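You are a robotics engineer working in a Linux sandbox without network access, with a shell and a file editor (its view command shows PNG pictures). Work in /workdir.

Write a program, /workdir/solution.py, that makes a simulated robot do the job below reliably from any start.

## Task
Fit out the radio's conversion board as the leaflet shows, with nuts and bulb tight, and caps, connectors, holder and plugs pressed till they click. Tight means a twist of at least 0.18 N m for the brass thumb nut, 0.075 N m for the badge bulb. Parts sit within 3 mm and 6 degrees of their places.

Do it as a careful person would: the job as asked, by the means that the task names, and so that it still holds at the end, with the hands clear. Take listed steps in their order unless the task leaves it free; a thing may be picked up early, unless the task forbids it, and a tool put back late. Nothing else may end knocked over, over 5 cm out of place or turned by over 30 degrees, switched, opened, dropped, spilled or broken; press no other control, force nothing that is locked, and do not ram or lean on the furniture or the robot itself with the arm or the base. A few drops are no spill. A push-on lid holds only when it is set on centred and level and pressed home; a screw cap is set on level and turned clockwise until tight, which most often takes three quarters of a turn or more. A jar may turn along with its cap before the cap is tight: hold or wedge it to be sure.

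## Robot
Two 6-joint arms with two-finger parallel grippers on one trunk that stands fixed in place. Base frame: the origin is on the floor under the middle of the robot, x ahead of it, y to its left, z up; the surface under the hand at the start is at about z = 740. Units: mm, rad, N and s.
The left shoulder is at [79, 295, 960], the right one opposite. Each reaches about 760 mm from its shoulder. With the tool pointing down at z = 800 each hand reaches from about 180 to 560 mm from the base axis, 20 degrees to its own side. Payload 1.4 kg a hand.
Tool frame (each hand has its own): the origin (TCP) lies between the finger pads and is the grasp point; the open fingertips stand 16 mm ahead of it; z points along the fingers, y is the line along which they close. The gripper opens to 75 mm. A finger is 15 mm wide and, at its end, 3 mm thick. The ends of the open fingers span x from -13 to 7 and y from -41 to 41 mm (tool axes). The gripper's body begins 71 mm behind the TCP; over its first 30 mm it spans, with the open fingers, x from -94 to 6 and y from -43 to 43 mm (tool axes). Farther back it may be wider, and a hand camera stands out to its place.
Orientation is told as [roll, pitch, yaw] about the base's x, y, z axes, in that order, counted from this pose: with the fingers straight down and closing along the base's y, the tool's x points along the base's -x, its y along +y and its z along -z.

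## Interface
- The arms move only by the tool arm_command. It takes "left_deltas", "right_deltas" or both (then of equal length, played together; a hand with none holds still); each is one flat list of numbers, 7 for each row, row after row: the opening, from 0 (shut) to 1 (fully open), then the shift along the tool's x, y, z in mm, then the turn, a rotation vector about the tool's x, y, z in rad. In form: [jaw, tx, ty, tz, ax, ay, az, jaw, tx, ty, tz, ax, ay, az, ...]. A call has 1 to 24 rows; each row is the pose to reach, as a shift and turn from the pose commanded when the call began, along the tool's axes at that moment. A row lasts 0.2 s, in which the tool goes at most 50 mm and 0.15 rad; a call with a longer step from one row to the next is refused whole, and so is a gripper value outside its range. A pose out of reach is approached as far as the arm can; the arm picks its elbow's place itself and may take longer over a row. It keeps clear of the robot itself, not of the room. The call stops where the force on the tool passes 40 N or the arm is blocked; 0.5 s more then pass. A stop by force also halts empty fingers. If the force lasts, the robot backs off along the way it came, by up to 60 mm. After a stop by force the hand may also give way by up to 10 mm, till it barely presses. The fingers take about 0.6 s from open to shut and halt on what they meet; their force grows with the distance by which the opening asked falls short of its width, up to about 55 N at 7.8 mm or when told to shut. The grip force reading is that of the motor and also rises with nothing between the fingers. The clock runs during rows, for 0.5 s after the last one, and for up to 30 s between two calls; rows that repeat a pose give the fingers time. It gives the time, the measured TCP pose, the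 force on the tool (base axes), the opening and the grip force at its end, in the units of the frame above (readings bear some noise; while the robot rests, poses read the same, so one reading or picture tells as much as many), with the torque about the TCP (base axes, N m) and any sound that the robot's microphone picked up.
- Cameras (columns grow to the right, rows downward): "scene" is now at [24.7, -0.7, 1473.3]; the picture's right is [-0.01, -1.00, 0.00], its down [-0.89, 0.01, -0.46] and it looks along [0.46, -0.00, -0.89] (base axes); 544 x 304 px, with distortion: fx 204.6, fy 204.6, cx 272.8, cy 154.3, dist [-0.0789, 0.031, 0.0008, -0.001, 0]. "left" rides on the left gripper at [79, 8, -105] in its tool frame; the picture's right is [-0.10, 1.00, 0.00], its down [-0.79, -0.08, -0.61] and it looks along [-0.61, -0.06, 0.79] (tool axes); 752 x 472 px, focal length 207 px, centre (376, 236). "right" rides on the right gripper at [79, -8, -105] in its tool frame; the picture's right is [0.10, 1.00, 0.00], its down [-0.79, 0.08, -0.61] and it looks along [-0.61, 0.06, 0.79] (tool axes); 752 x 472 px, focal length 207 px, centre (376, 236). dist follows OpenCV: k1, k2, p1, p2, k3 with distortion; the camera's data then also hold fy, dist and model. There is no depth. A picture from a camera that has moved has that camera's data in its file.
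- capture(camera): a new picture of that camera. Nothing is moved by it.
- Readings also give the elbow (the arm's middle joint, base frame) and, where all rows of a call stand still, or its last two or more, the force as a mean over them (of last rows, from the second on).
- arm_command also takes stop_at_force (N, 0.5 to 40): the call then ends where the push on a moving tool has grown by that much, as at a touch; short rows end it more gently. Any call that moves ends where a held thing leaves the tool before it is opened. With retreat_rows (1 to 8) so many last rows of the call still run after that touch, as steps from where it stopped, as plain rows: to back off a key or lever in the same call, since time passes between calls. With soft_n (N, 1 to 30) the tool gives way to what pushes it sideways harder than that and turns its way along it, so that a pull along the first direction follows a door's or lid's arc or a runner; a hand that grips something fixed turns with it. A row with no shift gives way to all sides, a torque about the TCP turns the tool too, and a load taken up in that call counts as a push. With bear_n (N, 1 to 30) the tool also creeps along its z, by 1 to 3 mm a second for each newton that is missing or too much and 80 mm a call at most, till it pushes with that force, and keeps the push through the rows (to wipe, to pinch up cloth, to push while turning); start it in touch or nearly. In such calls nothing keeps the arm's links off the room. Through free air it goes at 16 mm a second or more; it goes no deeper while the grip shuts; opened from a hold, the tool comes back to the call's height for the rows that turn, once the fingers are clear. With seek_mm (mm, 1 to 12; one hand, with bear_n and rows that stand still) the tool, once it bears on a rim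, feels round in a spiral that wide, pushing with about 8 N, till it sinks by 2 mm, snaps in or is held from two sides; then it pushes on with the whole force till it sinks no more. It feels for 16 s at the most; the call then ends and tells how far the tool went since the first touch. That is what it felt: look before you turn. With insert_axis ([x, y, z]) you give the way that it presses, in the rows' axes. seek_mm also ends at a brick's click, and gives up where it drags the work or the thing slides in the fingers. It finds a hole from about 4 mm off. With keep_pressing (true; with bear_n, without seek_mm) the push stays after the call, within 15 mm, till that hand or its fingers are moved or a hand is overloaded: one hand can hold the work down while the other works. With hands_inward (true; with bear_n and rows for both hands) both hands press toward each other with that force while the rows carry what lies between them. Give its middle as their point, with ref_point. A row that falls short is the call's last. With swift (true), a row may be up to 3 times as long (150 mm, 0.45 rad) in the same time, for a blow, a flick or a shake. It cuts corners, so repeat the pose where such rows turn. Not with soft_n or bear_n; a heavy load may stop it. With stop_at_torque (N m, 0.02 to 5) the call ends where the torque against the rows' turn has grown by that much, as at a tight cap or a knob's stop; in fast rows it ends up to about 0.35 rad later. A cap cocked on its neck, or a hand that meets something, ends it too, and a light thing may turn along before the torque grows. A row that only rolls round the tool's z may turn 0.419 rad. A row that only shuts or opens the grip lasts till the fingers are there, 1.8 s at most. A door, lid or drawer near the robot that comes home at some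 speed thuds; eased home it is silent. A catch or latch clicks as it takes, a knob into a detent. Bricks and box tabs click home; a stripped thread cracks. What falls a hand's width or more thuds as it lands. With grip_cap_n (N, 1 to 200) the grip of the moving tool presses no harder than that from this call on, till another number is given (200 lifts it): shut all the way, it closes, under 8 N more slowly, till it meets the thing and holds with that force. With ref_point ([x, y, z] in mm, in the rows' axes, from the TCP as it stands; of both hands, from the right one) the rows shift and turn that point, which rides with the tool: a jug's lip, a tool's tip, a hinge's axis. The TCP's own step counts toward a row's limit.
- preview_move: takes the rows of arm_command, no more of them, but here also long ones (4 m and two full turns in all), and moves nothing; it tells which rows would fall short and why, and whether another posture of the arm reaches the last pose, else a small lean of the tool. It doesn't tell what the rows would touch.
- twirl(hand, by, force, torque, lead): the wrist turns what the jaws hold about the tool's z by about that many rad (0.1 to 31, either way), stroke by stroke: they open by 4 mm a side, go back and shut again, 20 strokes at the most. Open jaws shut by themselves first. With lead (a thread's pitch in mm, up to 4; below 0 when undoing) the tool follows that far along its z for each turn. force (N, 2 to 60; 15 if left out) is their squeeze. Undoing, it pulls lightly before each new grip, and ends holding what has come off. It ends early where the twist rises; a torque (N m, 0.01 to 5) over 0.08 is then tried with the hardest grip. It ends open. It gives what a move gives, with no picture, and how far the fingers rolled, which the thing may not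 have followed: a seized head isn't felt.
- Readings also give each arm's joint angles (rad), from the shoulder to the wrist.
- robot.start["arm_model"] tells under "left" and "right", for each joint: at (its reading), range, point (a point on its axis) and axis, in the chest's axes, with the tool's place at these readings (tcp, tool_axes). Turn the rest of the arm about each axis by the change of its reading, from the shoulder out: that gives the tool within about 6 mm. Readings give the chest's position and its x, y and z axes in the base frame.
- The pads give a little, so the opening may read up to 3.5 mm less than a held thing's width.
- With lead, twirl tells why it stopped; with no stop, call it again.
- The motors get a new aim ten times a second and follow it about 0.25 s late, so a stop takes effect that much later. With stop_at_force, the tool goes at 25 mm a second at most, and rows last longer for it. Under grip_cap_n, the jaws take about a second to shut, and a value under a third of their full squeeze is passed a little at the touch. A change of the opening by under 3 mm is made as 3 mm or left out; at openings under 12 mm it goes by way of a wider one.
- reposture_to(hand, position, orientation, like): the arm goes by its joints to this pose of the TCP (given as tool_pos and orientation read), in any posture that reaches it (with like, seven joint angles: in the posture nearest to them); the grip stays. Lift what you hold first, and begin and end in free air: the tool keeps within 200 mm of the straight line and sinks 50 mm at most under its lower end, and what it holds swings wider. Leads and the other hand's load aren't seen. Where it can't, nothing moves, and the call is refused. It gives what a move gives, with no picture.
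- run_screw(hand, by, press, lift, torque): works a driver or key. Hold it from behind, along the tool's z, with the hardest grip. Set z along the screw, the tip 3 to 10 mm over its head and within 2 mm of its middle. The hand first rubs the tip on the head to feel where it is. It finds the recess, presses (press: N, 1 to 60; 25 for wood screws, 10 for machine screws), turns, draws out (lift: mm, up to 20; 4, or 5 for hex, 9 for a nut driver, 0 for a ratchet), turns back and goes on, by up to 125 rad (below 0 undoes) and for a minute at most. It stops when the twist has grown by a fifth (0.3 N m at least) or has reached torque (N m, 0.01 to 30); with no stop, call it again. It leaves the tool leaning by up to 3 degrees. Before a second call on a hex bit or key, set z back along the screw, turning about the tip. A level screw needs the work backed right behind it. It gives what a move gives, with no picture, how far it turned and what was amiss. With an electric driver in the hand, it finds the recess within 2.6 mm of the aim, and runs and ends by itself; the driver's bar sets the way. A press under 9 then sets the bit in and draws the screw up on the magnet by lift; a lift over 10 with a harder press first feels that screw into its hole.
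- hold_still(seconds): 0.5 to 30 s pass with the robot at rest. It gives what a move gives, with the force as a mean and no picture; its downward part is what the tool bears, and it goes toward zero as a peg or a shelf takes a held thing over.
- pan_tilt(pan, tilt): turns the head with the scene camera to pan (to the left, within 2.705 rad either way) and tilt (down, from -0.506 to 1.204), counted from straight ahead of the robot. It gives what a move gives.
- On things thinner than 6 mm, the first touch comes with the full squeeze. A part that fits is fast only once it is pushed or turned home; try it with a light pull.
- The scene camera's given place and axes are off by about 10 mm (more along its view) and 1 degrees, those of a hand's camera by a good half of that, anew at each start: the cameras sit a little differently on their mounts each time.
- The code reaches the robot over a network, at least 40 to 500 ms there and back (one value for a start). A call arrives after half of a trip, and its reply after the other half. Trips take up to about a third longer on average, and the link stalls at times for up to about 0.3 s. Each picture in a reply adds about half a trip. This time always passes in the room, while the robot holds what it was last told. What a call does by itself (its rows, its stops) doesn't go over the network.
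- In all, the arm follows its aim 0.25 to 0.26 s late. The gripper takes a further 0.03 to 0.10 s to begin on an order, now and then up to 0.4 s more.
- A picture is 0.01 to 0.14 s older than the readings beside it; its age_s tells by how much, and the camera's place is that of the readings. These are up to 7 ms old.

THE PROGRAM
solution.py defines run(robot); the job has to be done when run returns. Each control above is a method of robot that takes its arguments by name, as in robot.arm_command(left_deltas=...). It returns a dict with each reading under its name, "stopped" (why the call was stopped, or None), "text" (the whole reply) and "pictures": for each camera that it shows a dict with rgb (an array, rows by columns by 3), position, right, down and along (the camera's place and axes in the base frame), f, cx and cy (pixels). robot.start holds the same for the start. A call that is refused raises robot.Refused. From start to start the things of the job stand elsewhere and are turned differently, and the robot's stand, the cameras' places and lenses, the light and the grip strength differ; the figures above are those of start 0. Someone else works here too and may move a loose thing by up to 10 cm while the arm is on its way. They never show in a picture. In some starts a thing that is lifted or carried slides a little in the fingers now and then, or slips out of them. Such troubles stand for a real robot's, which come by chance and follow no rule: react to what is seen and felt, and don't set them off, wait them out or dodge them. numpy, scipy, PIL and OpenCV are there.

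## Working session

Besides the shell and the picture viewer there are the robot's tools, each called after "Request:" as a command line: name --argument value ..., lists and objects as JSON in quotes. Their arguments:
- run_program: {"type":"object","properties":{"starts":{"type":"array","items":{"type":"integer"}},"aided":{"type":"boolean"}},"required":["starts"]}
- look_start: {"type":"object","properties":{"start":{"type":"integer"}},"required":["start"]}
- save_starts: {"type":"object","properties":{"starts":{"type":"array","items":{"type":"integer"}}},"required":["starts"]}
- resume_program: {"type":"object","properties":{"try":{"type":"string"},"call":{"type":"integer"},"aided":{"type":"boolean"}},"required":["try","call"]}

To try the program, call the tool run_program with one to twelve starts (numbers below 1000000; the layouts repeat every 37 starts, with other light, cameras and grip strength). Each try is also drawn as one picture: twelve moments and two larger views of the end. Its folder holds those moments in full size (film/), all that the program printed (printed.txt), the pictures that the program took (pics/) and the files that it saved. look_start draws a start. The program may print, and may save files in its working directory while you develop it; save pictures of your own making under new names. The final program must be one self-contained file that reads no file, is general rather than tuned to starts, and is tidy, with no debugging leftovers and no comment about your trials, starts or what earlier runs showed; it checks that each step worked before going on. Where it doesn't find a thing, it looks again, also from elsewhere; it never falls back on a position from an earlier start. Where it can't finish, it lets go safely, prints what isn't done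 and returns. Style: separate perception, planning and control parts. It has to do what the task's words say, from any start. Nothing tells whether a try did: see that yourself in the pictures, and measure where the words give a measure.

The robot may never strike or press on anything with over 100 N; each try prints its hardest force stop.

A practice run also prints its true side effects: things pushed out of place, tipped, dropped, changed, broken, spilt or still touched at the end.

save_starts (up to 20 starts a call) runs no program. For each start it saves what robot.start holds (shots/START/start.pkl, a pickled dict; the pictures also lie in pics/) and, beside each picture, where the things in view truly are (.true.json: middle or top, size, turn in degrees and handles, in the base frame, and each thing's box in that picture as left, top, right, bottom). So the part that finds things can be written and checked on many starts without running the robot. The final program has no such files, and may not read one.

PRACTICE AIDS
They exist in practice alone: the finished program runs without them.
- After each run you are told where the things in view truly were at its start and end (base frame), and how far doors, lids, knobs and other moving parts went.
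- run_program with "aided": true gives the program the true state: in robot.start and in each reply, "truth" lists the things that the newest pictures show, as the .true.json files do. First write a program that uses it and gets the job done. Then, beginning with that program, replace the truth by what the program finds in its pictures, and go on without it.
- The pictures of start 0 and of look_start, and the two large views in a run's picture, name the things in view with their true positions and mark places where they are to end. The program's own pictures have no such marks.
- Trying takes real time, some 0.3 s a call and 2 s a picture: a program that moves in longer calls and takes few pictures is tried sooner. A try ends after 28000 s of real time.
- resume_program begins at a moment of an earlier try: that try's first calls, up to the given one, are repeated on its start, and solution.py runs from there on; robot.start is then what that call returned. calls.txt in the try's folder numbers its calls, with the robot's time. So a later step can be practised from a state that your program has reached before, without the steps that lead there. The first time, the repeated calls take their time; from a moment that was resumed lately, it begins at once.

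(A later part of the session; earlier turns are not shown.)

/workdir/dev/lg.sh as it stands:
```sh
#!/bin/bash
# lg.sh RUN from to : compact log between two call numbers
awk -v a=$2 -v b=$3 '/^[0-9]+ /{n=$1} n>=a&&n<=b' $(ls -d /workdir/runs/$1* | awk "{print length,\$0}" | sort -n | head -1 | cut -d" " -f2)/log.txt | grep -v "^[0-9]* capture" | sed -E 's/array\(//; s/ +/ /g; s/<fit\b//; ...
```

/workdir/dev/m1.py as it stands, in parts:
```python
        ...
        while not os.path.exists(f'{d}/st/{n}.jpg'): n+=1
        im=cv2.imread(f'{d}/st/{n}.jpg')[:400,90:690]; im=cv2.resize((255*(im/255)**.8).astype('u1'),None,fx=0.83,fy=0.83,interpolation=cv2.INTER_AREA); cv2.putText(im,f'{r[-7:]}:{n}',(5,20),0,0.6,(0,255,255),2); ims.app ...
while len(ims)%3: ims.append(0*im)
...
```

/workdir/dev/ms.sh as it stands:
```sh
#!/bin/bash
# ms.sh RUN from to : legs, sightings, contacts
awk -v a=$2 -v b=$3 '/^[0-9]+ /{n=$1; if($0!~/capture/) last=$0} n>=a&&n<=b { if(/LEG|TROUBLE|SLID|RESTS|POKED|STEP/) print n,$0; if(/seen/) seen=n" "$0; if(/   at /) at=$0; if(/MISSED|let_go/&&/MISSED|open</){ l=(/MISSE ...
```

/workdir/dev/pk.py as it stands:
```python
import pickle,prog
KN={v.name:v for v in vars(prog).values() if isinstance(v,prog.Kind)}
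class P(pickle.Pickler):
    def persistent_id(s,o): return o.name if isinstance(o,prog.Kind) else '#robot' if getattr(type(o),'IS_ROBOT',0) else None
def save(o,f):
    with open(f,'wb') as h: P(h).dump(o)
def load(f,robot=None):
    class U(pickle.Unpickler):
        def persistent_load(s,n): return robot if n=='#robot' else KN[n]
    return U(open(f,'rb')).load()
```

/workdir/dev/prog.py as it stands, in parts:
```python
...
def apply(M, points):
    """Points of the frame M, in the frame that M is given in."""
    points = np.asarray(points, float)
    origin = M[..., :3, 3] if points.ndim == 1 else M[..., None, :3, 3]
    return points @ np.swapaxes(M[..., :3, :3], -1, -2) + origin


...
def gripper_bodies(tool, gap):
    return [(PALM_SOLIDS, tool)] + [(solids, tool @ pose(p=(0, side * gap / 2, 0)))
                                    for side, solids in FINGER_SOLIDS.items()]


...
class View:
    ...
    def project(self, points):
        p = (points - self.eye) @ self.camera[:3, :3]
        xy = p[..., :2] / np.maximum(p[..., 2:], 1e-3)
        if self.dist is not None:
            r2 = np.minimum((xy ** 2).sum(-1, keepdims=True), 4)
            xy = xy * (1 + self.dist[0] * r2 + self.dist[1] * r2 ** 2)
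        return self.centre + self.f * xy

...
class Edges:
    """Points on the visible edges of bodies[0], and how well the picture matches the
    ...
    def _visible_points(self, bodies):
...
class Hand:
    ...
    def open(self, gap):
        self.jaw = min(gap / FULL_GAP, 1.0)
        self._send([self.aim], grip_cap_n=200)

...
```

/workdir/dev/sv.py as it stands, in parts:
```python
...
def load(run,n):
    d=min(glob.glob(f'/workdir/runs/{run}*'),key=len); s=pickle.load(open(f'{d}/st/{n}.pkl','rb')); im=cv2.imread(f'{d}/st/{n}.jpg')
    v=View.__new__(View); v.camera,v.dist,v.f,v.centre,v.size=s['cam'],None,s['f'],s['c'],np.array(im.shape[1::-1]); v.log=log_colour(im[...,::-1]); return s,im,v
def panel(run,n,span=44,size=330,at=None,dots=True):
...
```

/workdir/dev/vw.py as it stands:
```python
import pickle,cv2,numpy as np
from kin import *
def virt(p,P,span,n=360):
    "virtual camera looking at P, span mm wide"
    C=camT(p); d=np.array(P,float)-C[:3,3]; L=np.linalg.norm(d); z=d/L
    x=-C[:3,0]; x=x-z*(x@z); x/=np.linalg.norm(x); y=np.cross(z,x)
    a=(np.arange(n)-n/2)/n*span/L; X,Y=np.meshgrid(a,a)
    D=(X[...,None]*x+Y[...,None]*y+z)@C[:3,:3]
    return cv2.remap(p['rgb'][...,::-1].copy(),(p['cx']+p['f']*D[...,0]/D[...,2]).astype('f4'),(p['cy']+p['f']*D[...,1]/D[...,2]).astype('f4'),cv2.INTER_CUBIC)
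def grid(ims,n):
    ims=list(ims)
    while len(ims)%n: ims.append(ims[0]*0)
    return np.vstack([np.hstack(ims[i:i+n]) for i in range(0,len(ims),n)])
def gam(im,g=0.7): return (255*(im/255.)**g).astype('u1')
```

```bash
cd /workdir && dev/ms.sh 033_start5 209 640 200 | cut -c1-200
```

```text
209 RESTS [0. 0. -0. 0. 0. 0.] TRUE-err [0.7 0.9 -0.1] tilt 0 (0)
209 STEP fit 6 cap
213 LEG cap [405. -207. 746.] right yaw -19 tilt 40 -> yaw 105 tilt -35 [339. -303. 742.] width 12
IN | F [-0.4 1.2 3.2] M [0.06 0.02 -0.02] gap 10.7 56.5
229 LEG cap [338. -304. 748.] right yaw 90 tilt -10 -> yaw -74 tilt -10 final lean -0.00 width 12
MISS 245 seen [0.4 -0.5 14.4 -0.3 0.5 -0. ] slid [0.3 -0.5 0.6] TRUE-err [-0.9 -0.8 0.5] tilt 179 (1) | at [-2.2 -1. 8.9 -0.3 0.7 -0. ] F [-0.3 -3.1 8.3] M [-0.06 0. 0.03] gap 10.6 57.1
MISS 249 seen [0.7 -0.5 12.7 -0.3 0.3 -0. ] slid [0.3 -0.5 0.7] TRUE-err [-0.1 -0.9 0.2] tilt 180 (0) | at [-1.6 0.6 9. -0. 0.5 -0. ] F [0.5 -1.1 8. ] M [-0.07 -0.01 0. ] gap 10.6 57.2
MISS 254 seen [2.3 -0.3 12.1 -0.2 0.1 -0. ] slid [0.3 -0.6 0.7] TRUE-err [-0.6 -1.4 -0.2] tilt 180 (0) | at [-1.5 0.2 9. -0. 0.9 -0. ] F [3.5 0.2 8.5] M [-0.09 0. -0.02] gap 10.6 57.1
MISS 260 seen [1. -3.3 10.7 -0.6 0.2 0. ] slid [0.3 -0.5 0.7] TRUE-err [-0.2 -1.3 0.2] tilt 180 (1) | at [-0.8 -1.5 9. 0. 0.4 -0. ] F [1.3 -1. 8.8] M [-0.09 0.02 -0.04] gap 10.6 56.9
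MISS 265 seen [0. -2.7 11. -0.3 0.1 -0. ] slid [0.3 -0.5 0.7] TRUE-err [-0.1 -0.6 -0.1] tilt 180 (0) | at [-2.1 -1.2 8.8 0. 0.3 -0. ] F [0.4 -0.8 6.9] M [-0.11 0.02 -0.01] gap 10.6 56.8
MISS 272 seen [2. 0.6 13.5 -0.2 0.1 -0. ] slid [0.4 -0.6 0.7] TRUE-err [-0.1 -1.2 0.4] tilt 180 (0) | at [0.2 0.9 9. 0. 0.7 0. ] F [3.5 1.2 6.1] M [-0.1 0.02 -0.05] gap 10.6 56.7
MISS 276 seen [0.4 1.4 13.9 -0.1 0.1 0. ] slid [0.3 -0.6 0.7] TRUE-err [-0.3 -0.6 0. ] tilt 180 (0) | at [-4. -0.3 8.8 -0.1 0.8 0. ] F [-1.1 -2.1 6.6] M [-0.1 -0.01 0. ] gap 10.6 57.5
MISS 284 seen [1.6 -3. 11.4 -0.5 0.3 -0. ] slid [0.3 -0.6 0.7] TRUE-err [-0.7 -0.7 0.6] tilt 180 (1) | at [-0.8 -1.6 8.5 0.1 0.2 -0. ] F [-4.6 -3.5 7.3] M [-0.09 0. -0.07] gap 10.6 57.0
288 TROUBLE the cap does not go in
IN 284 seen [1.6 -3. 11.4 -0.5 0.3 -0. ] slid [0.3 -0.6 0.7] TRUE-err [-0.7 -0.7 0.6] tilt 180 (1) | at [-0.6 3.8 32.5 0.6 0.2 -0. ] F [-0.5 1. 2. ] M [-0.05 -0.02 -0.03] gap 10.6 57.3
302 LEG cap [647. -314. 746.] right yaw 5 tilt 30 askew 38.25 lean 0.00 axis [0. 0.06 1. ]
IN 284 seen [1.6 -3. 11.4 -0.5 0.3 -0. ] slid [0.3 -0.6 0.7] TRUE-err [-0.7 -0.7 0.6] tilt 180 (1) | at [-0.6 3.8 32.5 0.6 0.2 -0. ] F [-0.2 -0.4 1.3] M [0.01 0.05 0.01] gap 14.2 57.1
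322 LEG cap [497. -329. 746.] right yaw 29 tilt 5 -> yaw -105 tilt 5 [402. -373. 746.] width 12
IN 284 seen [1.6 -3. 11.4 -0.5 0.3 -0. ] slid [0.3 -0.6 0.7] TRUE-err [-0.7 -0.7 0.6] tilt 180 (1) | at [-0.6 3.8 32.5 0.6 0.2 -0. ] F [0. 1.1 1.1] M [0.05 0.03 0.02] gap 10.6 57.2
342 LEG cap [400. -382. 746.] right yaw -105 tilt -35 -> yaw 60 tilt 50 [325. 134. 741.] width 12
IN 284 seen [1.6 -3. 11.4 -0.5 0.3 -0. ] slid [0.3 -0.6 0.7] TRUE-err [-0.7 -0.7 0.6] tilt 180 (1) | at [-0.6 3.8 32.5 0.6 0.2 -0. ] F [0. -2.5 2.4] M [-0.06 0.03 0.05] gap 10.6 56.8
363 LEG cap [324. 135. 748.] left yaw -135 tilt -10 -> yaw -150 tilt -10 final lean -0.00 width 12
MISS 378 seen [1.7 0.7 15.4 0.2 -0.4 0. ] slid [-0. -1.3 0.1] TRUE-err [1. -1.2 -0.5] tilt 0 (0) | at [0.6 1.1 9.4 0.5 -0.5 -0. ] F [-2.8 0.8 9.5] M [-0.03 0.08 0.04] gap 10.9 57.1
IN 383 seen [1.4 1.4 10.5 0.5 -0.3 -0. ] slid [-0. -1.3 0.1] TRUE-err [0.5 -0.6 -0.5] tilt 1 (1) | at [-0.5 -1.8 0.7 -0.6 0.1 0. ] F [-0.6 -0.2 0.9] M [0.06 -0.07 0. ] gap 10.9 57.3
393 RESTS [0.4 -0.6 -0.92 0.11 -0.01 -0. ] TRUE-err [0.3 0.2 0.8] tilt 0 (0)
393 STEP fit 7 cap
399 LEG cap [402. -242. 746.] right yaw 28 tilt -25 -> yaw 60 tilt 50 [324. 133. 742.] width 12
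IN 383 seen [1.4 1.4 10.5 0.5 -0.3 -0. ] slid [-0. -1.3 0.1] TRUE-err [0.5 -0.6 -0.5] tilt 1 (1) | at [-0.5 -1.8 0.7 -0.6 0.1 0. ] F [0.1 0.3 1.6] M [-0.02 0. -0.01] gap 10.9 56.6
417 LEG cap [323. 134. 748.] left yaw -135 tilt -10 -> yaw 60 tilt -10 final lean -0.00 width 12
IN 434 seen [-0.5 0.3 14.1 0.1 0.4 0. ] slid [0.1 -1.7 0.3] TRUE-err [0.4 0.4 -1.2] tilt 0 (0) | at [-0.7 0.6 0.9 0.2 0.2 0. ] F [2.8 0.6 -0.7] M [-0.07 -0.03 -0.06] gap 10.6 56.6
443 RESTS [0.48 -0.65 0.89 0.13 0.02 0. ] TRUE-err [0.7 0.1 -1. ] tilt 0 (0)
443 STEP fit 8 cap
443 LEG cap [340. -307. 748.] right yaw 90 tilt -10 -> yaw 150 tilt -10 final lean -0.00 width 12
MISS 459 seen [1. 2.6 14.1 -0. 0.2 0. ] slid [-0.7 0.5 0.4] TRUE-err [0.9 1.1 -0.1] tilt 180 (0) | at [-1.9 0.3 9.6 0.3 0.7 0. ] F [-2.5 -0.5 10.7] M [0.02 0.1 0.06] gap 10.7 57.4
MISS 464 seen [0.7 1.7 14.4 -0.1 0.3 0. ] slid [-0.7 0.5 0.4] TRUE-err [0.6 1.4 -0.5] tilt 179 (0) | at [-3.1 0.8 9.3 -0. 0.9 0. ] F [-4.8 -2.4 10.6] M [0.08 0.05 0.04] gap 10.7 56.9
MISS 469 seen [1.8 2.5 13. -0.2 0. -0. ] slid [-0.6 0.5 0.5] TRUE-err [0.4 0.7 -1.1] tilt 179 (0) | at [-1.2 1.2 9.7 -0.1 0.7 0. ] F [-1.7 1.2 10.8] M [0.03 0.05 0.04] gap 10.7 56.9
MISS 474 seen [-0.1 2.1 12.8 -0.4 -0.2 -0. ] slid [-0.6 0.5 0.5] TRUE-err [0.7 0.8 -0.9] tilt 179 (0) | at [-2.6 0.9 9.6 0. 1. 0. ] F [-0.6 2. 9. ] M [0. 0.06 -0.01] gap 10.7 57.1
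MISS 479 seen [0.6 3.3 14.2 -0.1 0.2 0. ] slid [-0.6 0.4 0.5] TRUE-err [1.1 0.1 -0.2] tilt 179 (0) | at [-2.6 1.7 9.9 0.3 0.6 0. ] F [-3.4 -1.1 11.3] M [0.01 0.09 0.01] gap 10.7 56.9
MISS 484 seen [2.4 -0.9 13.9 -0.1 -0.1 -0. ] slid [-0.6 0.4 0.5] TRUE-err [0.6 0.5 -1. ] tilt 179 (0) | at [-0.8 -0.5 10.3 -0. 1. -0. ] F [-4.7 -1.9 12. ] M [0.01 0.02 0.04] gap 10.7 57.3
MISS 489 seen [-0.1 2.9 13.8 -0.3 -0. 0. ] slid [-0.6 0.4 0.5] TRUE-err [1.1 0.3 -0.9] tilt 179 (0) | at [-3.5 0.7 10.4 -0.1 0.6 -0. ] F [-1.9 2.7 12.4] M [0.05 0.06 0. ] gap 10.7 57.2
MISS 494 seen [1.7 2.8 13.3 -0.2 0.1 0. ] slid [-0.6 0.4 0.6] TRUE-err [1. 0.8 -0.4] tilt 179 (0) | at [-0.2 1.9 9.9 0.2 1.2 0. ] F [-1.3 -0.1 10.3] M [-0.01 0.06 0.02] gap 10.7 56.7
497 TROUBLE the cap does not go in
IN 494 seen [1.7 2.8 13.3 -0.2 0.1 0. ] slid [-0.6 0.4 0.6] TRUE-err [1. 0.8 -0.4] tilt 179 (0) | at [-0.3 -1.6 30.8 -0.2 -0. 0. ] F [4.8 0.9 4.5] M [-0.04 -0.08 0.08] gap 10.7 57.0
508 LEG cap [340. -315. 748.] right yaw 89 tilt -0 -> yaw -60 tilt -0 final lean -0.00 width 12
MISS 524 seen [-1.3 1.6 13.5 0.2 0.1 -0. ] slid [0.1 1.1 0.2] TRUE-err [-1.3 -1.3 0.4] tilt 179 (0) | at [0.6 0.5 9.2 0.3 -0.2 -0. ] F [-0.6 -1. 9.2] M [-0.12 -0.05 0. ] gap 10.7 56.4
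MISS 529 seen [-0.6 1.1 12.6 0.4 -0.4 -0. ] slid [0.1 1.1 0.2] TRUE-err [-1.4 -0.6 0.4] tilt 179 (1) | at [3.1 0.4 9.4 -0.1 -0.8 -0. ] F [3.1 1. 10.6] M [-0.1 -0.09 -0.01] gap 10.7 56.9
MISS 534 seen [-0.9 -1.1 13.3 -0.3 -0.5 -0. ] slid [0.1 1.1 0.2] TRUE-err [-1.7 -0.5 0.7] tilt 179 (1) | at [-0.2 -0.4 9.6 -0.2 -0.4 0. ] F [2.8 0.9 10.7] M [-0.09 -0.04 -0.01] gap 10.6 57.1
MISS 538 seen [-1.4 1.4 13.4 -0. 0.1 -0. ] slid [0.1 1.1 0.2] TRUE-err [-1.3 -0.6 0.6] tilt 179 (0) | at [1.2 1.5 9.3 0.2 -0.3 0. ] F [1.3 -0.1 9.6] M [-0.09 -0.02 -0.02] gap 10.6 57.1
MISS 544 seen [-1.4 -1. 13.2 0.1 -0.2 0. ] slid [0.1 1.1 0.2] TRUE-err [-1. -0.7 0.7] tilt 179 (0) | at [2. -0.9 9.2 -0.3 -0.6 0. ] F [1.2 0.9 10.4] M [-0.06 -0.06 -0.04] gap 10.6 56.5
MISS 549 seen [-2. 0.3 13.9 0. -0. -0. ] slid [0.1 1.1 0.2] TRUE-err [-1.2 -0.8 0.1] tilt 179 (0) | at [-1.2 0.6 8.9 0. -0.3 0. ] F [0.7 0.5 8.9] M [-0.13 0. -0.04] gap 10.6 56.9
MISS 553 seen [-1.2 -2.4 13.8 -0.1 -0. -0. ] slid [0.1 1.1 0.2] TRUE-err [-1.2 -0.7 0.2] tilt 179 (0) | at [0.4 -1.5 9.7 0.1 -0.6 -0. ] F [2.5 1. 11.7] M [-0.12 -0.08 -0.02] gap 10.6 57.4
MISS 557 seen [0.3 3.4 12.1 0.2 -0.1 0. ] slid [0.1 1.1 0.2] TRUE-err [-0.8 -1. -0.2] tilt 179 (0) | at [3.7 2.3 9.3 0.1 -0.8 0. ] F [2.8 1. 12.1] M [-0.08 -0.1 0.01] gap 10.6 56.5
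560 TROUBLE the cap does not go in
IN 557 seen [0.3 3.4 12.1 0.2 -0.1 0. ] slid [0.1 1.1 0.2] TRUE-err [-0.8 -1. -0.2] tilt 179 (0) | at [2.7 -1.2 30.6 -0.1 -0.3 0. ] F [-0.3 0.1 1.4] M [-0.02 0.02 0.01] gap 10.6 57.3
570 LEG cap [340. -315. 748.] right yaw -1 tilt 10 -> yaw 30 tilt 10 final lean -0.00 width 12
MISS 584 seen [-0. -0.4 14.3 -0. -0.1 0. ] slid [0.2 -0.1 -0. ] TRUE-err [1.3 -1.3 -0.4] tilt 180 (0) | at [-0.3 -0.3 9.3 -0.1 0.2 -0. ] F [1. 0.1 10.4] M [0. -0.03 0.05] gap 10.4 57.2
MISS 588 seen [0.2 1.4 12.6 -0.1 -0. -0. ] slid [0.2 -0.1 -0.1] TRUE-err [1.9 -1.6 0.3] tilt 179 (0) | at [-0.5 1.1 9.9 -0.1 -0. 0. ] F [3.7 2.5 11.3] M [-0.03 -0.02 0.04] gap 10.4 56.9
MISS 592 seen [-0.3 0.5 14.5 -0.1 -0.1 -0. ] slid [0.2 -0.1 -0. ] TRUE-err [1.9 -1.6 0.4] tilt 180 (0) | at [-0.7 -0.2 9.3 -0. 0.2 0. ] F [-0.5 -0.3 11.5] M [0.03 0. 0.04] gap 10.4 56.6
MISS 597 seen [0.9 0.6 13. -0.1 -0.1 -0. ] slid [0.1 -0.1 -0.1] TRUE-err [1.6 -1.5 -0.1] tilt 180 (0) | at [0.7 -0.2 8.9 -0. 0.1 0. ] F [-2.7 -2.5 10.3] M [-0.03 -0.07 -0.02] gap 10.4 56.9
MISS 603 seen [-2.3 -0.1 13. -0.1 -0. 0. ] slid [0.1 -0.1 -0.1] TRUE-err [1.4 -1.2 -0. ] tilt 179 (0) | at [-2.4 -0.1 9.5 0. -0.4 -0. ] F [2.3 2. 11.6] M [-0.01 -0.04 0. ] gap 10.4 57.2
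MISS 607 seen [1.9 -0.8 15.2 0. -0.8 -0. ] slid [0.1 -0.1 -0.2] TRUE-err [1.9 -2. -0.2] tilt 180 (1) | at [1. -1.5 9.3 0.1 -0.1 0. ] F [3. 1.7 12.1] M [-0.03 -0.02 -0.05] gap 10.4 56.3
MISS 612 seen [1.8 0.9 13. 0. 0. 0. ] slid [0.1 -0.1 -0.2] TRUE-err [1.4 -2.2 -0.1] tilt 179 (0) | at [1.9 0.9 9.4 0. 0.1 -0. ] F [-1.7 -0.7 11.5] M [-0.04 -0.01 0.04] gap 10.4 56.9
IN 627 seen [-4.7 2.3 -0.3 -0. 0.7 -0. ] slid [0.1 -0.1 -0.3] TRUE-err [1.3 -1.9 0.2] tilt 180 (1) | at [-5. 1.5 -1.1 -0.1 1. 0. ] F [-4.4 -4.3 2.6] M [0. -0.05 0. ] gap 10.4 56.5
635 TROUBLE the cap is not in its place
```

```bash
cd /workdir && dev/lg.sh 033_start5 209 236 150; grep -n capture runs/033_start5/log.txt | awk '{split($1,a,":"); if(a[2]>=209 && a[2]<=240) print}' | cut -c1-100; cat src/d_vision.py
```

```text
 fit board 1024 0.89 4 [0. -0.2 1.4 0. -0. -0. ]
 fit cap 51 0.39 1 [0.3 -1.1 -2.2 -0.2 0. -0. ]
 RESTS [0. 0. -0. 0. 0. 0.] TRUE-err [0.7 0.9 -0.1] tilt 0 (0)
CHECKPOINT 209
STEP fit 6 cap
210 319s l park<travel<observe 13 [416.2 360.7 919. ] F [5.6 0.2 0.1]  gap 75.0 0.1
211 322s l park<travel<observe 13 [271. 472.9 1001. ] F [2.3 2.3 1.3]  gap 75.0 0.0
212 325s r travel<observe<inspect 12 [476. -213. 784.3] F [1.1 0.5 1.7]  gap 75.0 0.1
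 fit board 1242 0.91 4 [1.2 -0.9 -0.2 0. 0.2 -0. ]
 LEG cap [405. -207. 746.] right yaw -19 tilt 40 -> yaw 105 tilt -35 [339. -303. 742.] width 12
214 330s r travel<pick<fetch 6 [390.4 -210.9 780.4] F [0.7 0.7 2.4]  gap 25.6 0.1
 fit board 976 0.86 3 [0.4 -0.2 -0.8 -0.1 0.2 -0. ]
 fit cap 70 0.98 1 [-1. 0.4 0.2 0. 0. -0.1]
216 331s r glide<pick<fetch 2 [390.6 -211.3 766.7] F [0.3 0.6 2.9]  gap 25.6 0.1
217 332s r glide<pick<fetch 3 [390.5 -211.2 751.3] F [-0.8 -0.9 2.6]  gap 25.6 0.0
 fit board 874 0.77 2 [0.7 -0.9 -0. -0. 0.1 -0.1]
 fit cap 72 0.88 1 [-1.7 0.4 0.6 -0.1 -0.3 -0.2]
219 334s r close<pick<fetch 2 [390.9 -211.7 751.4] F [0.02 0.5 2.29]  gap 10.7 57.0
220 335s r glide<rise<pick 3 [391.8 -210.7 775.6] F [0.1 0.8 -2.2]  gap 10.7 56.9
 fit cap 63 0.70 0 [-2.1 0.6 0.5 -0.2 -0.6 -0.1]
222 338s r travel<lay<fetch 12 [339.3 -276.6 819.4] F [0.5 0.6 -0.9]  gap 10.7 57.1
223 341s r travel<lay<fetch 12 [330.3 -304.8 778.8] F [-2.6 -2.3 2.2]  gap 10.7 57.1
 fit board 398 0.88 3 [-1.3 -0.5 -1.5 -0.1 0.3 -0.1]
 fit cap 54 0.63 0 [0.1 -0. 0.1 0.4 0.2 0. ]
 fit cap 54 0.71 0 [0.1 -0.1 -0.3 0.6 0.2 0. ]
 fit cap 54 0.69 0 [0.1 -0.1 -0.8 1. 0.3 0. ]
225 343s r glide<lay<fetch 3 [329.5 -304.9 761.4] F [-0.2 -0.5 2.7]  gap 10.7 56.7
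226 344s r glide<lay<fetch 3 [329. -305.3 759.6] F [-0.4 1.2 3.2]  gap 10.7 56.5
227 345s r open<let_go<lay 1 [328.9 -305.3 759.9] F [-0.21 0.33 0.19]  gap 18.7 0.0
228 347s r glide<withdraw<let_go 4 [327.3 -297.1 786.8] F [0.4 -0.1 -2.1]  gap 18.7 0.0
 fit cap 62 0.80 2 [-2.6 3.5 4.1 0.1 0.6 -0.1]
 LEG cap [338. -304. 748.] right yaw 90 tilt -10 -> yaw -74 tilt -10 final lean -0.00 width 12
230 349s r travel<pick<fetch 7 [325.6 -310.5 789. ] F [-2.7 0.8 1.1]  gap 25.7 0.1
 fit board 286 0.86 1 [-0.3 0.3 0.1 -0. 0.1 0.1]
 fit cap 64 0.79 4 [1. 0.4 3.1 -0.3 -0.2 -0. ]
232 351s r glide<pick<fetch 3 [328.1 -306.4 775.1] F [-1. -0.7 2.4]  gap 25.7 0.1
233 352s r glide<pick<fetch 3 [327.2 -306.5 759.3] F [0.3 -0.2 1.4]  gap 25.7 0.1
 fit board 327 0.86 0 [-0.3 -0. 0.1 -0. 0.1 0. ]
 fit cap 76 0.34 3 [-0.1 -1.2 3.1 -0.7 -0.8 -0. ]
235 354s r settle<pick<fetch 4 [327.7 -306.6 759.2] F [-0.1 -0.9 3.6]  gap 25.7 0.0
236 355s r close<pick<fetch 2 [327.4 -306.7 758.8] F [-0.89 -0.22 1.64]  gap 10.6 56.8
452:209 capture {'camera': 'left'} views_of<confirm<fit
461:213 capture {'camera': 'right'} observe<inspect<fetch
465:215 capture {'camera': 'right'} pick<fetch<fit
470:218 capture {'camera': 'right'} pick<fetch<fit
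475:221 capture {'camera': 'right'} pick<fetch<fit
479:224 capture {'camera': 'right'} lay<fetch<fit
488:229 capture {'camera': 'right'} lay<fetch<fit
492:231 capture {'camera': 'right'} pick<fetch<fit
497:234 capture {'camera': 'right'} pick<fetch<fit
503:238 capture {'camera': 'right'} pick<fetch<fit
# ======================================================================================
# Perception: reading pictures
# ======================================================================================

def log_colour(rgb):
    return np.log(np.asarray(rgb, "f4") + 20)


class View:
    """A picture, white-balanced on the mat, and the pose of its camera."""

    def __init__(self, picture, camera):
        self.camera, self.dist = camera, picture.get("dist")
        self.f = np.array([picture["f"], picture.get("fy", picture["f"])])
        self.centre = np.array([picture["cx"], picture["cy"]])
        rgb = picture["rgb"].astype("f4")
        self.size = np.array(rgb.shape[1::-1])
        r, g, b = (coarse := rgb[::4, ::4].reshape(-1, 3)).T
        teal = coarse[(g > 1.15 * r) & (b > 1.15 * r) & (abs(b - g) < 0.25 * g) & (g > 45)]
        if len(teal) > 200:
            rgb *= MAT / np.median(teal, axis=0)
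        self.log = log_colour(rgb)

    @property
    def eye(self):
        return self.camera[:3, 3]

    def project(self, points):
        p = (points - self.eye) @ self.camera[:3, :3]
        xy = p[..., :2] / np.maximum(p[..., 2:], 1e-3)
        if self.dist is not None:
            r2 = np.minimum((xy ** 2).sum(-1, keepdims=True), 4)
            xy = xy * (1 + self.dist[0] * r2 + self.dist[1] * r2 ** 2)
        return self.centre + self.f * xy

    def rays(self, uv):
        xy = (uv - self.centre) / self.f
        return unit(np.concatenate([xy, np.ones_like(xy[..., :1])], -1) @ self.camera[:3, :3].T)

    def on_level(self, uv, z):
        rays = self.rays(uv)
        return self.eye + rays * (z - self.eye[2]) / np.minimum(rays[..., 2:], -1e-3)

    def shows(self, uv, margin=4):
        return ((uv > margin) & (uv < self.size - margin)).all(-1)

    def sample(self, uv):
        u, v = np.moveaxis(uv - 0.5, -1, 0).astype("f4")
        return cv2.remap(self.log, u, v, cv2.INTER_LINEAR, borderMode=cv2.BORDER_REPLICATE)

    def pixel_size(self, point):
        return max((point - self.eye) @ self.camera[:3, 2], 20) / self.f[0]


def cast(eye, rays, bodies):
    """Range, colour and index of the body (-1 for the mat) that each ray meets first."""
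    depth = np.full(len(rays), np.inf)
    colour, which = np.tile(np.array(MAT, float), (len(rays), 1)), np.full(len(rays), -1)
    for index, (solids, M) in enumerate(bodies):
        origin, local = (eye - M[:3, 3]) @ M[:3, :3], rays @ M[:3, :3]
        middles = np.array([s.middle for s in solids]) - origin
        outside = (middles ** 2).sum(1) - [s.radius ** 2 for s in solids]
        near = middles @ local.T > np.where(outside > 0, np.sqrt(abs(outside)), -np.inf)[:, None]
        for k in np.flatnonzero(near.any(1)):
            solid, i = solids[k], np.flatnonzero(near[k])
            t, normals = solid.hit(origin, local[i])
            first = t < depth[i]
            i = i[first]
            depth[i], which[i] = t[first], index
            colour[i] = solid.looks(rays[i], normals[first] @ M[:3, :3].T)
    return depth, colour, which


class Edges:
    """Points on the visible edges of bodies[0], and how well the picture matches the
    expected change of colour across each at shifts of up to `reach` pixels. Shadows upset
    the colours: a change of the right shape but another colour counts by `leniency`."""
    HALF = 7
    TAPER = np.hanning(2 * HALF + 3)[2:-2] ** 0.5

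    def __init__(self, view, bodies, reach, leniency=0.0):
        self.view, self.leniency, self.count = view, leniency, 0
        points, along = self._visible_points(bodies)
        if not len(points):
            return
        uv = view.project(points)
        tangent = unit(view.project(points + 0.1 * along) - uv)
        normal = tangent[:, ::-1] * (1, -1)
        rays = view.rays(self._across(uv, normal, self.HALF))
        colours = cast(view.eye, rays.reshape(-1, 3), bodies)[1].reshape(rays.shape)
        expected = np.diff(log_colour(ndimage.gaussian_filter1d(colours, 1.3, 1, mode="nearest")),
                           axis=1) * self.TAPER[:, None]
        plain = norm(expected[:, self.HALF - 2:self.HALF + 1], axis=(1, 2)) > 0.045
        self.points, self.uv, self.normal = points[plain], uv[plain], normal[plain]
        self.count, self.shifts = len(self.uv), np.arange(-int(2 * reach), int(2 * reach) + 1) / 2
        if self.count:
            self._match(expected[plain], tangent[plain])

    def _visible_points(self, bodies):
        view, (solids, M) = self.view, bodies[0]
        eye = apply(inv(M), view.eye)
        dots = [d for s in solids if s.sharp
                for d in s.outline(eye, 2.8 * view.pixel_size(apply(M, s.middle)))]
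        if not dots:
            return [], []
        points = apply(M, np.vstack([d[0] for d in dots]))
        along = np.vstack([d[1] for d in dots]) @ M[:3, :3].T
        sight = points - view.eye
        seen = view.shows(view.project(points))
        seen[seen] = cast(view.eye, unit(sight[seen]), bodies)[0] > norm(sight[seen], axis=1) - 0.7
        return points[seen], along[seen]

    @staticmethod
    def _across(uv, normal, half):
        return uv[:, None] + (np.arange(-half, half)[:, None] + 0.5) / 2 * normal[:, None]

    def _match(self, expected, tangent):
        line = self._across(self.uv, self.normal, self.HALF + len(self.shifts) // 2)
        seen = np.diff(sum(self.view.sample(line + a * tangent[:, None]) for a in (-1, 0, 1)) / 3, axis=1)
        windows = np.lib.stride_tricks.sliding_window_view(seen, 2 * self.HALF - 1, axis=1)
        size = norm(expected, axis=(1, 2))[:, None]
        shape = np.linalg.svd(expected, full_matrices=False)[0][:, :, 0] * self.TAPER
        self.response = np.maximum(np.einsum("nsck,nkc->ns", windows, expected * self.TAPER[:, None]) / size,
                                   self.leniency * norm(np.einsum("nsck,nk->nsc", windows, shape), axis=2))
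        energy = np.einsum("nsck,nsck,k->ns", windows, windows, self.TAPER ** 2)
        self.likeness = self.response / np.sqrt(energy + ((0.25 - 0.15 * self.leniency) * size) ** 2 + 0.03 ** 2)

    def peaks(self, near, width):
        """For each point the best match close to the shift `near`: its shift and quality."""
        r, rows = self.response, np.arange(self.count)
        quality = np.zeros_like(r)
        quality[:, 1:-1] = self.likeness[:, 1:-1] ** 2 * (r[:, 1:-1] >= np.maximum(r[:, :-2], r[:, 2:]))
        k = (quality * np.exp(-0.5 * ((self.shifts - near[:, None]) / width) ** 2)).argmax(1)
        k = k.clip(1, len(self.shifts) - 2)
        a, b, c = (r[rows, k + i] for i in (-1, 0, 1))
        return (self.shifts[k] + 0.25 * np.clip((a - c) / np.minimum(a - 2 * b + c, -1e-6), -1, 1),
                quality[rows, k])

    def best_shift(self):
        """The shifts of all points under the best slide and turn of the whole outline."""
        reach = self.shifts[-1]
        step = max(reach / 12, 0.75)
        votes = ndimage.gaussian_filter1d(self.likeness ** 3, 1.6 * step, axis=1)
        line = np.arange(-reach, reach + 0.1, step)
        slides = np.stack(np.meshgrid(line, line), -1).reshape(-1, 2) @ self.normal.T
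        arm = self.uv - self.uv.mean(0)
        turn = arm[:, 0] * self.normal[:, 1] - arm[:, 1] * self.normal[:, 0]
        trials = np.vstack([slides + turn * a * min(2 * step / (abs(turn).max() + 1), 0.1)
                            for a in (0, -1, 1, -2, 2, -3, 3)])
        k = np.clip(np.round(2 * (trials + reach)).astype(int), 0, len(self.shifts) - 1)
        return trials[votes[np.arange(self.count), k].sum(1).argmax()]

    def share(self, good):
        """The share of good points, with extra weight on the direction that has the fewest."""
        weights = (self.normal @ rot("z", np.arange(12) * 15 * DEG)[:, :2, 0].T) ** 2 + 1e-3
        return (good.mean() + (good @ weights / weights.sum(0)).min()) / 2

    def jacobian(self, centre):
        """Shift of each point in pixels for a twist of the body about `centre`."""
        R = self.view.camera[:3, :3]
        p = (self.points - self.view.eye) @ R
        pull = np.c_[self.normal, -(self.normal * p[:, :2]).sum(1) / p[:, 2]] * self.view.f[0] / p[:, 2:]
        return np.c_[pull @ R.T, np.cross(self.points - centre, pull @ R.T)]


@dataclass
class Fit:
    """The outcome of fitting a model to a picture, as a twist from where it was expected."""
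    move: np.ndarray
    H: np.ndarray
    g: np.ndarray
    count: int
    share: float        # of the edge points that were found
    surprise: float     # the squared size of the move, in spreads


def search_reach(view, centre, size, spread):
    """How many pixels the edges of a body of that size may lie from where they are expected."""
    doubt = np.sqrt(np.trace(spread[:3, :3]) / 2 + np.trace(spread[3:, 3:]) * size ** 2 / 4)
    return max(2.5 * doubt / view.pixel_size(centre), 2.5)


def fit_model(view, moving, fixed, centre, spread, reach, move=np.zeros(6), leniency=0.0):
    """Fits moving[0] under the prior `spread` of its twist; the other bodies only hide it."""
    prior = inv(spread)
    for rounds_left in range(6, -1, -1):
        step = twist(move, centre)
        edges = Edges(view, [(s, step @ M) for s, M in moving] + fixed, reach, leniency)
        if edges.count < 8:
            return None
        J, before = edges.jacobian(apply(step, centre)), move
        shift = edges.best_shift() if reach > 4.5 else np.zeros(edges.count)
        for width in np.geomspace(reach / 2.2, max(reach / 12, 0.5), 8):
            found, quality = edges.peaks(shift, 1.5 * width)
            weight = quality / (1 + ((found - shift) / width) ** 2) ** 2 / 0.5 ** 2
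            H, g = J.T @ (J * weight[:, None]), J.T @ (weight * (found + J @ before))
            move = np.linalg.solve(H + prior, g)
            shift = J @ (move - before)
        good = (quality > 0.35) & (abs(found - shift) < 0.9)
        if not rounds_left or reach <= 2.5 and (abs(shift).max() < 0.7 or good.mean() < 0.25):
            return Fit(move, H, g, edges.count, edges.share(good), move @ prior @ move)
        reach = max(reach / 2.5, 2.5)


def picture_noise(view, thing):
    """What a fit cannot tell for flaws of model and picture: a twist about the middle."""
    pixel, sight = view.pixel_size(thing.middle), thing.middle - view.eye
    angle = 0.3 * pixel / thing.kind.radius
    noise = np.diag([(0.15 * pixel) ** 2] * 3 + [angle ** 2] * 3)
    noise[:3, :3] += np.outer(sight, sight) * (angle * (5 if thing.held else 1)) ** 2
    return noise


def plan_view(view, z, cell=4.0):
    """The picture laid out on the level z: log colours and the (x, y) of each cell."""
    xy = np.stack(np.meshgrid(np.arange(120, 900, cell), np.arange(-520, 560, cell), indexing="ij"), -1)
    uv = view.project(np.dstack([xy, np.full(xy.shape[:2], z)]))
    return view.sample(uv) * view.shows(uv, 0)[..., None], xy


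def find_outline(view, z, evidence, template, yaws):
    """The level pose at which template(x, y) agrees best with evidence(red, green, blue)."""
    plan, xy = plan_view(view, z)
    field = np.pad(evidence(*np.moveaxis(plan, -1, 0)).astype("f4"), 60)
    cells = np.stack(np.meshgrid(*[np.arange(-60, 61) * 4.0] * 2, indexing="ij"), -1)
    best = -np.inf, None
    for R in rot("z", yaws):
        pattern = template(*np.moveaxis(cells @ R[:2, :2], -1, 0)).astype("f4")
        score = cv2.matchTemplate(field, pattern / abs(pattern).sum(), cv2.TM_CCORR)
        at = np.unravel_index(score.argmax(), score.shape)
        if score[at] > best[0]:
            best = score[at], pose(R, (*xy[at], TABLE))
    return best


def find_board(view):
    """The board by its brown face on the mat, turned so that the white seat is in its place."""
    def brown(r, g, b):
        return 1.0 * ((r - g > 0.12) & (r - g < 0.5) & (g - b > 0.25)) - (g - r > 0.08)

    def face(x, y):
        beyond = np.maximum(abs(x) - 130, abs(y) - 95)
        return 1.0 * (beyond < 0) - 2.0 * ((beyond > 0) & (beyond < 20))

    score, M = find_outline(view, TABLE + BOARD_TOP, brown, face, np.arange(0, 180, 3) * DEG)
    around = np.mgrid[-20:21:4, -20:21:4, 27:28].reshape(3, -1).T + (*SEAT_AT, 0)
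    ways = [M, M @ pose(rot("z", np.pi))]
    return score, max(ways, key=lambda W: view.sample(view.project(apply(W, around))[None])[..., 2].mean())


def find_leaflet(view):
    """The leaflet by the pale strip along its foot."""
    def pale(r, g, b):
        return 1.0 * ((r > g - 0.03) & (g - b < 0.25) & (b > log_colour(100))) - (g - r > 0.08)

    def foot(x, y):
        beyond = np.maximum(-x, abs(y) - 215)
        return 1.0 * ((beyond < 0) & (x < 40)) - 1.5 * ((beyond > 0) & (beyond < 20) & (x < 30))

    return find_outline(view, TABLE, pale, foot, np.arange(-16, 17, 2) * DEG)


def mismatch(log, colour):
    """How unlike a colour each pixel is, from 0 to 1; shading counts for little."""
    expected = log_colour(colour)
    d = log - expected
    vivid = np.ptp(expected, axis=-1)
    hue = ((d[..., 0] - d[..., 1]) ** 2 + (d[..., 2] - d[..., 1]) ** 2) / (0.13 + 0.3 * vivid) ** 2
    light = np.maximum(abs(d.mean(-1) + 0.12) - 0.4, 0) ** 2 / 0.25 ** 2
    return np.minimum(hue + light, 1)


def unlike_mat(log):
    return np.minimum(mismatch(log, MAT), mismatch(log, SHADED_MAT))


def silhouette(view, bodies, grow):
    """The pixels that the bodies cover, and `grow` more all round."""
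    mask = np.zeros(view.size[::-1], "u1")
    for solids, M in bodies:
        for solid in solids:
            corners = apply(M, solid.corners)
            ahead = (corners - view.eye) @ view.camera[:3, 2]
            corners += np.outer(np.maximum(8 - ahead, 0), view.camera[:3, 2])
            if solid.bulky and ahead.max() > 8:
                outline = cv2.convexHull((8 * view.project(corners) - 4).astype("i4"))
                cv2.fillConvexPoly(mask, outline, 1, shift=3)
    return cv2.dilate(mask, np.ones((2 * grow + 1,) * 2, "u1")) > 0


def blobs(mask):
    """The pixel centres of each patch of a mask."""
    mask = cv2.morphologyEx(mask.astype("u1"), cv2.MORPH_CLOSE, np.ones((3, 3), "u1"))
    labels, _ = ndimage.label(ndimage.binary_opening(mask, np.ones((2, 2))), np.ones((3, 3)))
    for n, (rows, columns) in enumerate(ndimage.find_objects(labels), 1):
        v, u = np.nonzero(labels[rows, columns] == n)
        if len(u) >= 12:
            yield np.c_[u + columns.start, v + rows.start] + 0.5


def guess_poses(view, kind, blob, hidden, floor):
    """Resting poses whose silhouettes overlap the blob, as (overlap, pose), the best first."""
    centre = blob.mean(0)
    spot = view.on_level(centre, floor + min(kind.high - kind.low) / 2)
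    spread = view.project(spot + kind.radius * np.vstack([np.eye(3), -np.eye(3)])) - centre
    half = 1.15 * norm(spread, axis=0) / np.sqrt(2) + 1
    cell = np.maximum(half / 15, 0.7)
    uv = centre + np.mgrid[-15:16, -15:16].reshape(2, -1).T * cell
    rays, area = view.rays(uv), len(blob) / cell.prod()
    field = np.zeros(hidden.shape, "f4")
    field[blob[:, 1].astype(int), blob[:, 0].astype(int)] = 1
    shape = [s for s in kind.solids if s.bulky and s.sharp]
    guesses = []
    for rank, rest in enumerate(kind.rests):
        turns = kind.turns if abs(rest[2, 2]) > 0.5 else 1
        for n, yaw in enumerate(np.arange(0, 360 / turns, 15) if turns else [0]):
            R = rot("z", yaw * DEG) @ rest
            M = kind.resting(R, spot[:2], floor)
            covered = uv[cast(view.eye, rays, [(shape, M)])[2] == 0]
            if n == 0 and not 0.25 < area / (len(covered) + 1) < 3:
                break
            z = apply(M, kind.middle)[2]
            slide = view.on_level(centre, z) - view.on_level(covered.mean(0), z)
            u, v = np.clip(covered + centre - covered.mean(0), 0, view.size - 1).astype(int).T
            common = field[v, u].sum()
            overlap = common / (area + len(covered) - 0.7 * hidden[v, u].sum() - common)
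            guesses.append((overlap - 0.06 * (rank > 0), shifted(M, slide)))
    return sorted(guesses, key=lambda guess: -guess[0])


def shading_error(view, thing_body, others, points):
    """What is left between picture and model around the points, once the brightness of the
    body and of its ground are matched."""
    uv = view.project(points)
    low, high = uv.min(0) - 2, uv.max(0) + 2
    cell = max((high - low).max() / 70, 0.5)
    grid = np.dstack(np.meshgrid(*[np.arange(a, b, cell) for a, b in zip(low, high)]))
    _, colour, which = cast(view.eye, view.rays(grid).reshape(-1, 3), [thing_body] + others)
    blur = (0.7 / cell, 0.7 / cell, 0)
    inside = ndimage.gaussian_filter((which == 0).reshape(grid.shape[:2] + (1,)).astype("f4"), blur)
    left = view.sample(grid) - log_colour(ndimage.gaussian_filter(colour.reshape(grid.shape[:2] + (3,)), blur))
    ramp = (grid - grid.mean((0, 1))) / (high - low)
    terms = np.dstack([inside, 1 - inside, ramp * (1 - inside)]).reshape(-1, 4)
    left = left.reshape(-1, 3)
    left = left - terms @ np.linalg.lstsq(terms, left, rcond=None)[0]
    return np.minimum(((left - 0.6 * left.mean(1, keepdims=True)) ** 2).sum(1), 0.1).mean()
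```

```bash
cd /workdir/dev && cat > sx.py <<'E'
"""sx.py KIND span RUN:n,n ... : crops round the nearest thing of a kind, plain + overlay"""
from sv import *
kind,span=sys.argv[1],float(sys.argv[2]); ps=[]
for a in sys.argv[3:]:
    r,ns=a.split(':')
    for n in ns.split(','):
        s,im,v=load(r,n); c=[apply(M,pk.KN[k].middle) for k,M,h in s['things'] if k.startswith(kind)]
        aim=apply(s['tool'],(0,0,12)); at=min(c,key=lambda p:norm(v.project(p)-v.centre)/200+norm(p-v.eye)/60)
        ps.append(panel(r,n,span,220,at))
cv2.imwrite('/workdir/v/a.png',grid(ps,6))
E
python sx.py cap 24 033_start5:213,215,218,221,224,229,231,234,238,245 033_start0:394,412
```

```text
(no output)
```

View /workdir/v/a.png

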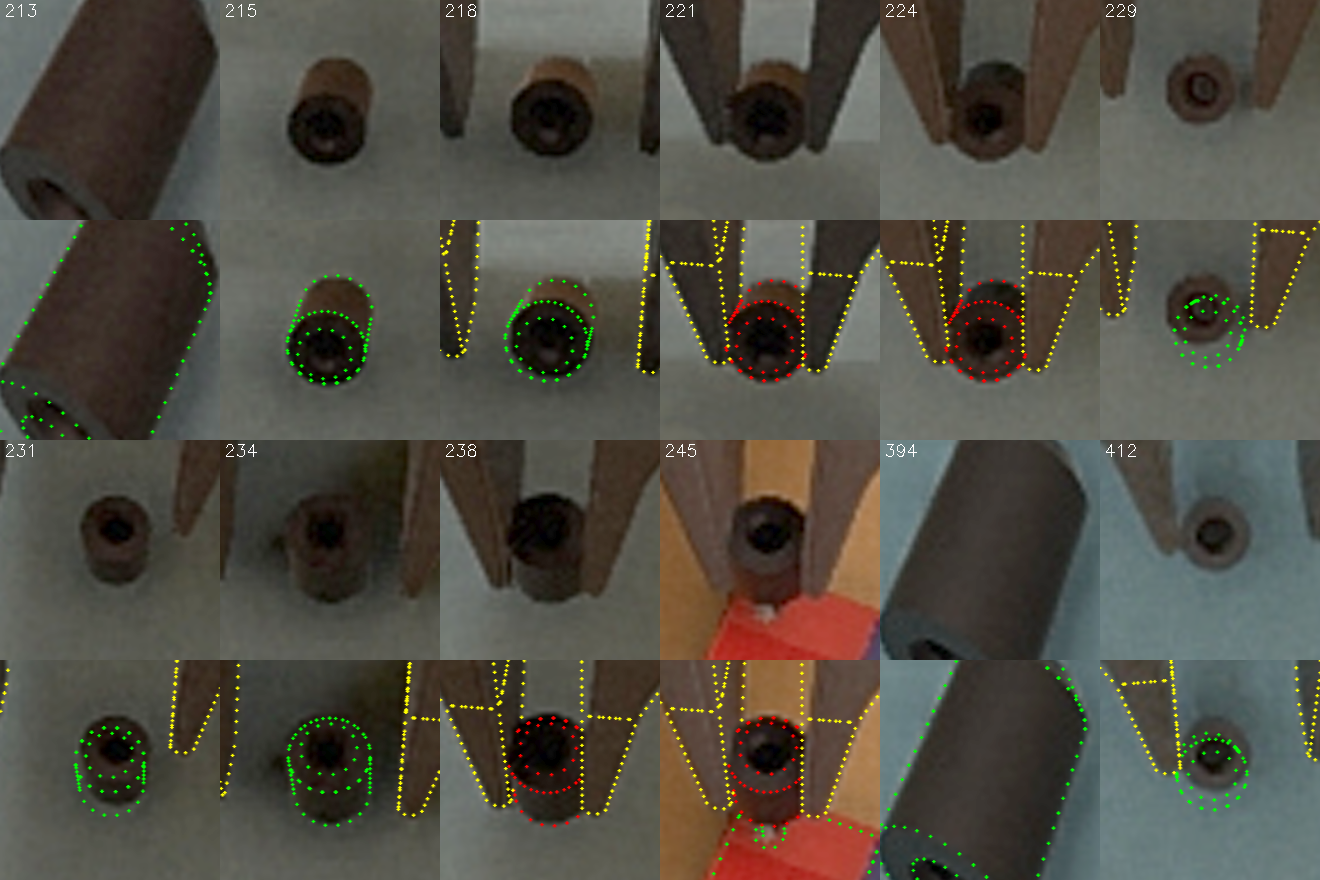

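```bash
cd /workdir/dev && cat > sy.py <<'E'
"""sy.py RUN:n,n ... : whole pictures with the believed edges"""
from sv import *
ps=[]
for a in sys.argv[1:]:
    r,ns=a.split(':')
    for n in ns.split(','):
        s,im,v=load(r,n); al=[(pk.KN[k].solids,M) for k,M,h in s['things']]; g=gripper_bodies(s['tool'],s['gap']); b=gam(im,.75)
        for i in range(len(al)):
            e=Edges.__new__(Edges); e.view=v; P,_=e._visible_points([al[i]]+al[:i]+al[i+1:]+g)
            for p in (v.project(P)-.5) if len(P) else []: cv2.circle(b,tuple(np.round(p*16).astype(int).tolist()),7,(0,0,255) if s['things'][i][2] else (0,255,0),-1,cv2.LINE_AA,4)
        cv2.putText(b,f'{r[-7:]}:{n}',(4,16),0,.55,(255,255,255),1); ps.append(b)
cv2.imwrite('/workdir/v/a.png',grid(ps,2))
E
python sy.py 033_start5:213 033_start0:394; python - <<'E'
import pickle,numpy as np
np.set_printoptions(precision=2,suppress=True)
for r,ns in (('033_start5',(213,215)),('033_start0',(394,))):
  for n in ns:
    s=pickle.load(open(f'/workdir/runs/{r}/st/{n}.pkl','rb')); print(r,n,s['cam'][:3,3],[(M[:3,3],M[:3,2]) for k,M,h in s['things'] if k=='cap'])
E
```

```text
033_start5 213 [ 363.85 -218.93  840.2 ] [(array([ 647.91, -319.88,  745.54]), array([-0.03,  1.  , -0.  ])), (array([ 398.61, -204.53,  745.97]), array([ 0.94, -0.34, -0.  ])), (array([466.39,  99.12, 770.66]), array([-0., -0.,  1.])), (array([ 394.32, -245.15,  746.01]), array([ 0.88,  0.47, -0.  ]))]
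033_start5 215 [ 273.27 -172.79  815.75] [(array([ 647.99, -319.82,  745.55]), array([-0.03,  1.  , -0.  ])), (array([ 412.48, -209.  ,  745.89]), array([-0.94,  0.33,  0.  ])), (array([466.42,  99.07, 770.65]), array([-0., -0.,  1.])), (array([ 394.7 , -244.92,  746.04]), array([ 0.88,  0.48, -0.  ]))]
033_start0 394 [ 357.89 -145.13  840.07] [(array([ 390.35, -129.77,  745.9 ]), array([ 1.  , -0.06, -0.  ])), (array([471.53, 191.41, 770.58]), array([-0., -0.,  1.])), (array([407.52, 194.51, 770.56]), array([-0., -0.,  1.])), (array([466.45,  93.58, 770.55]), array([-0., -0.,  1.]))]
```

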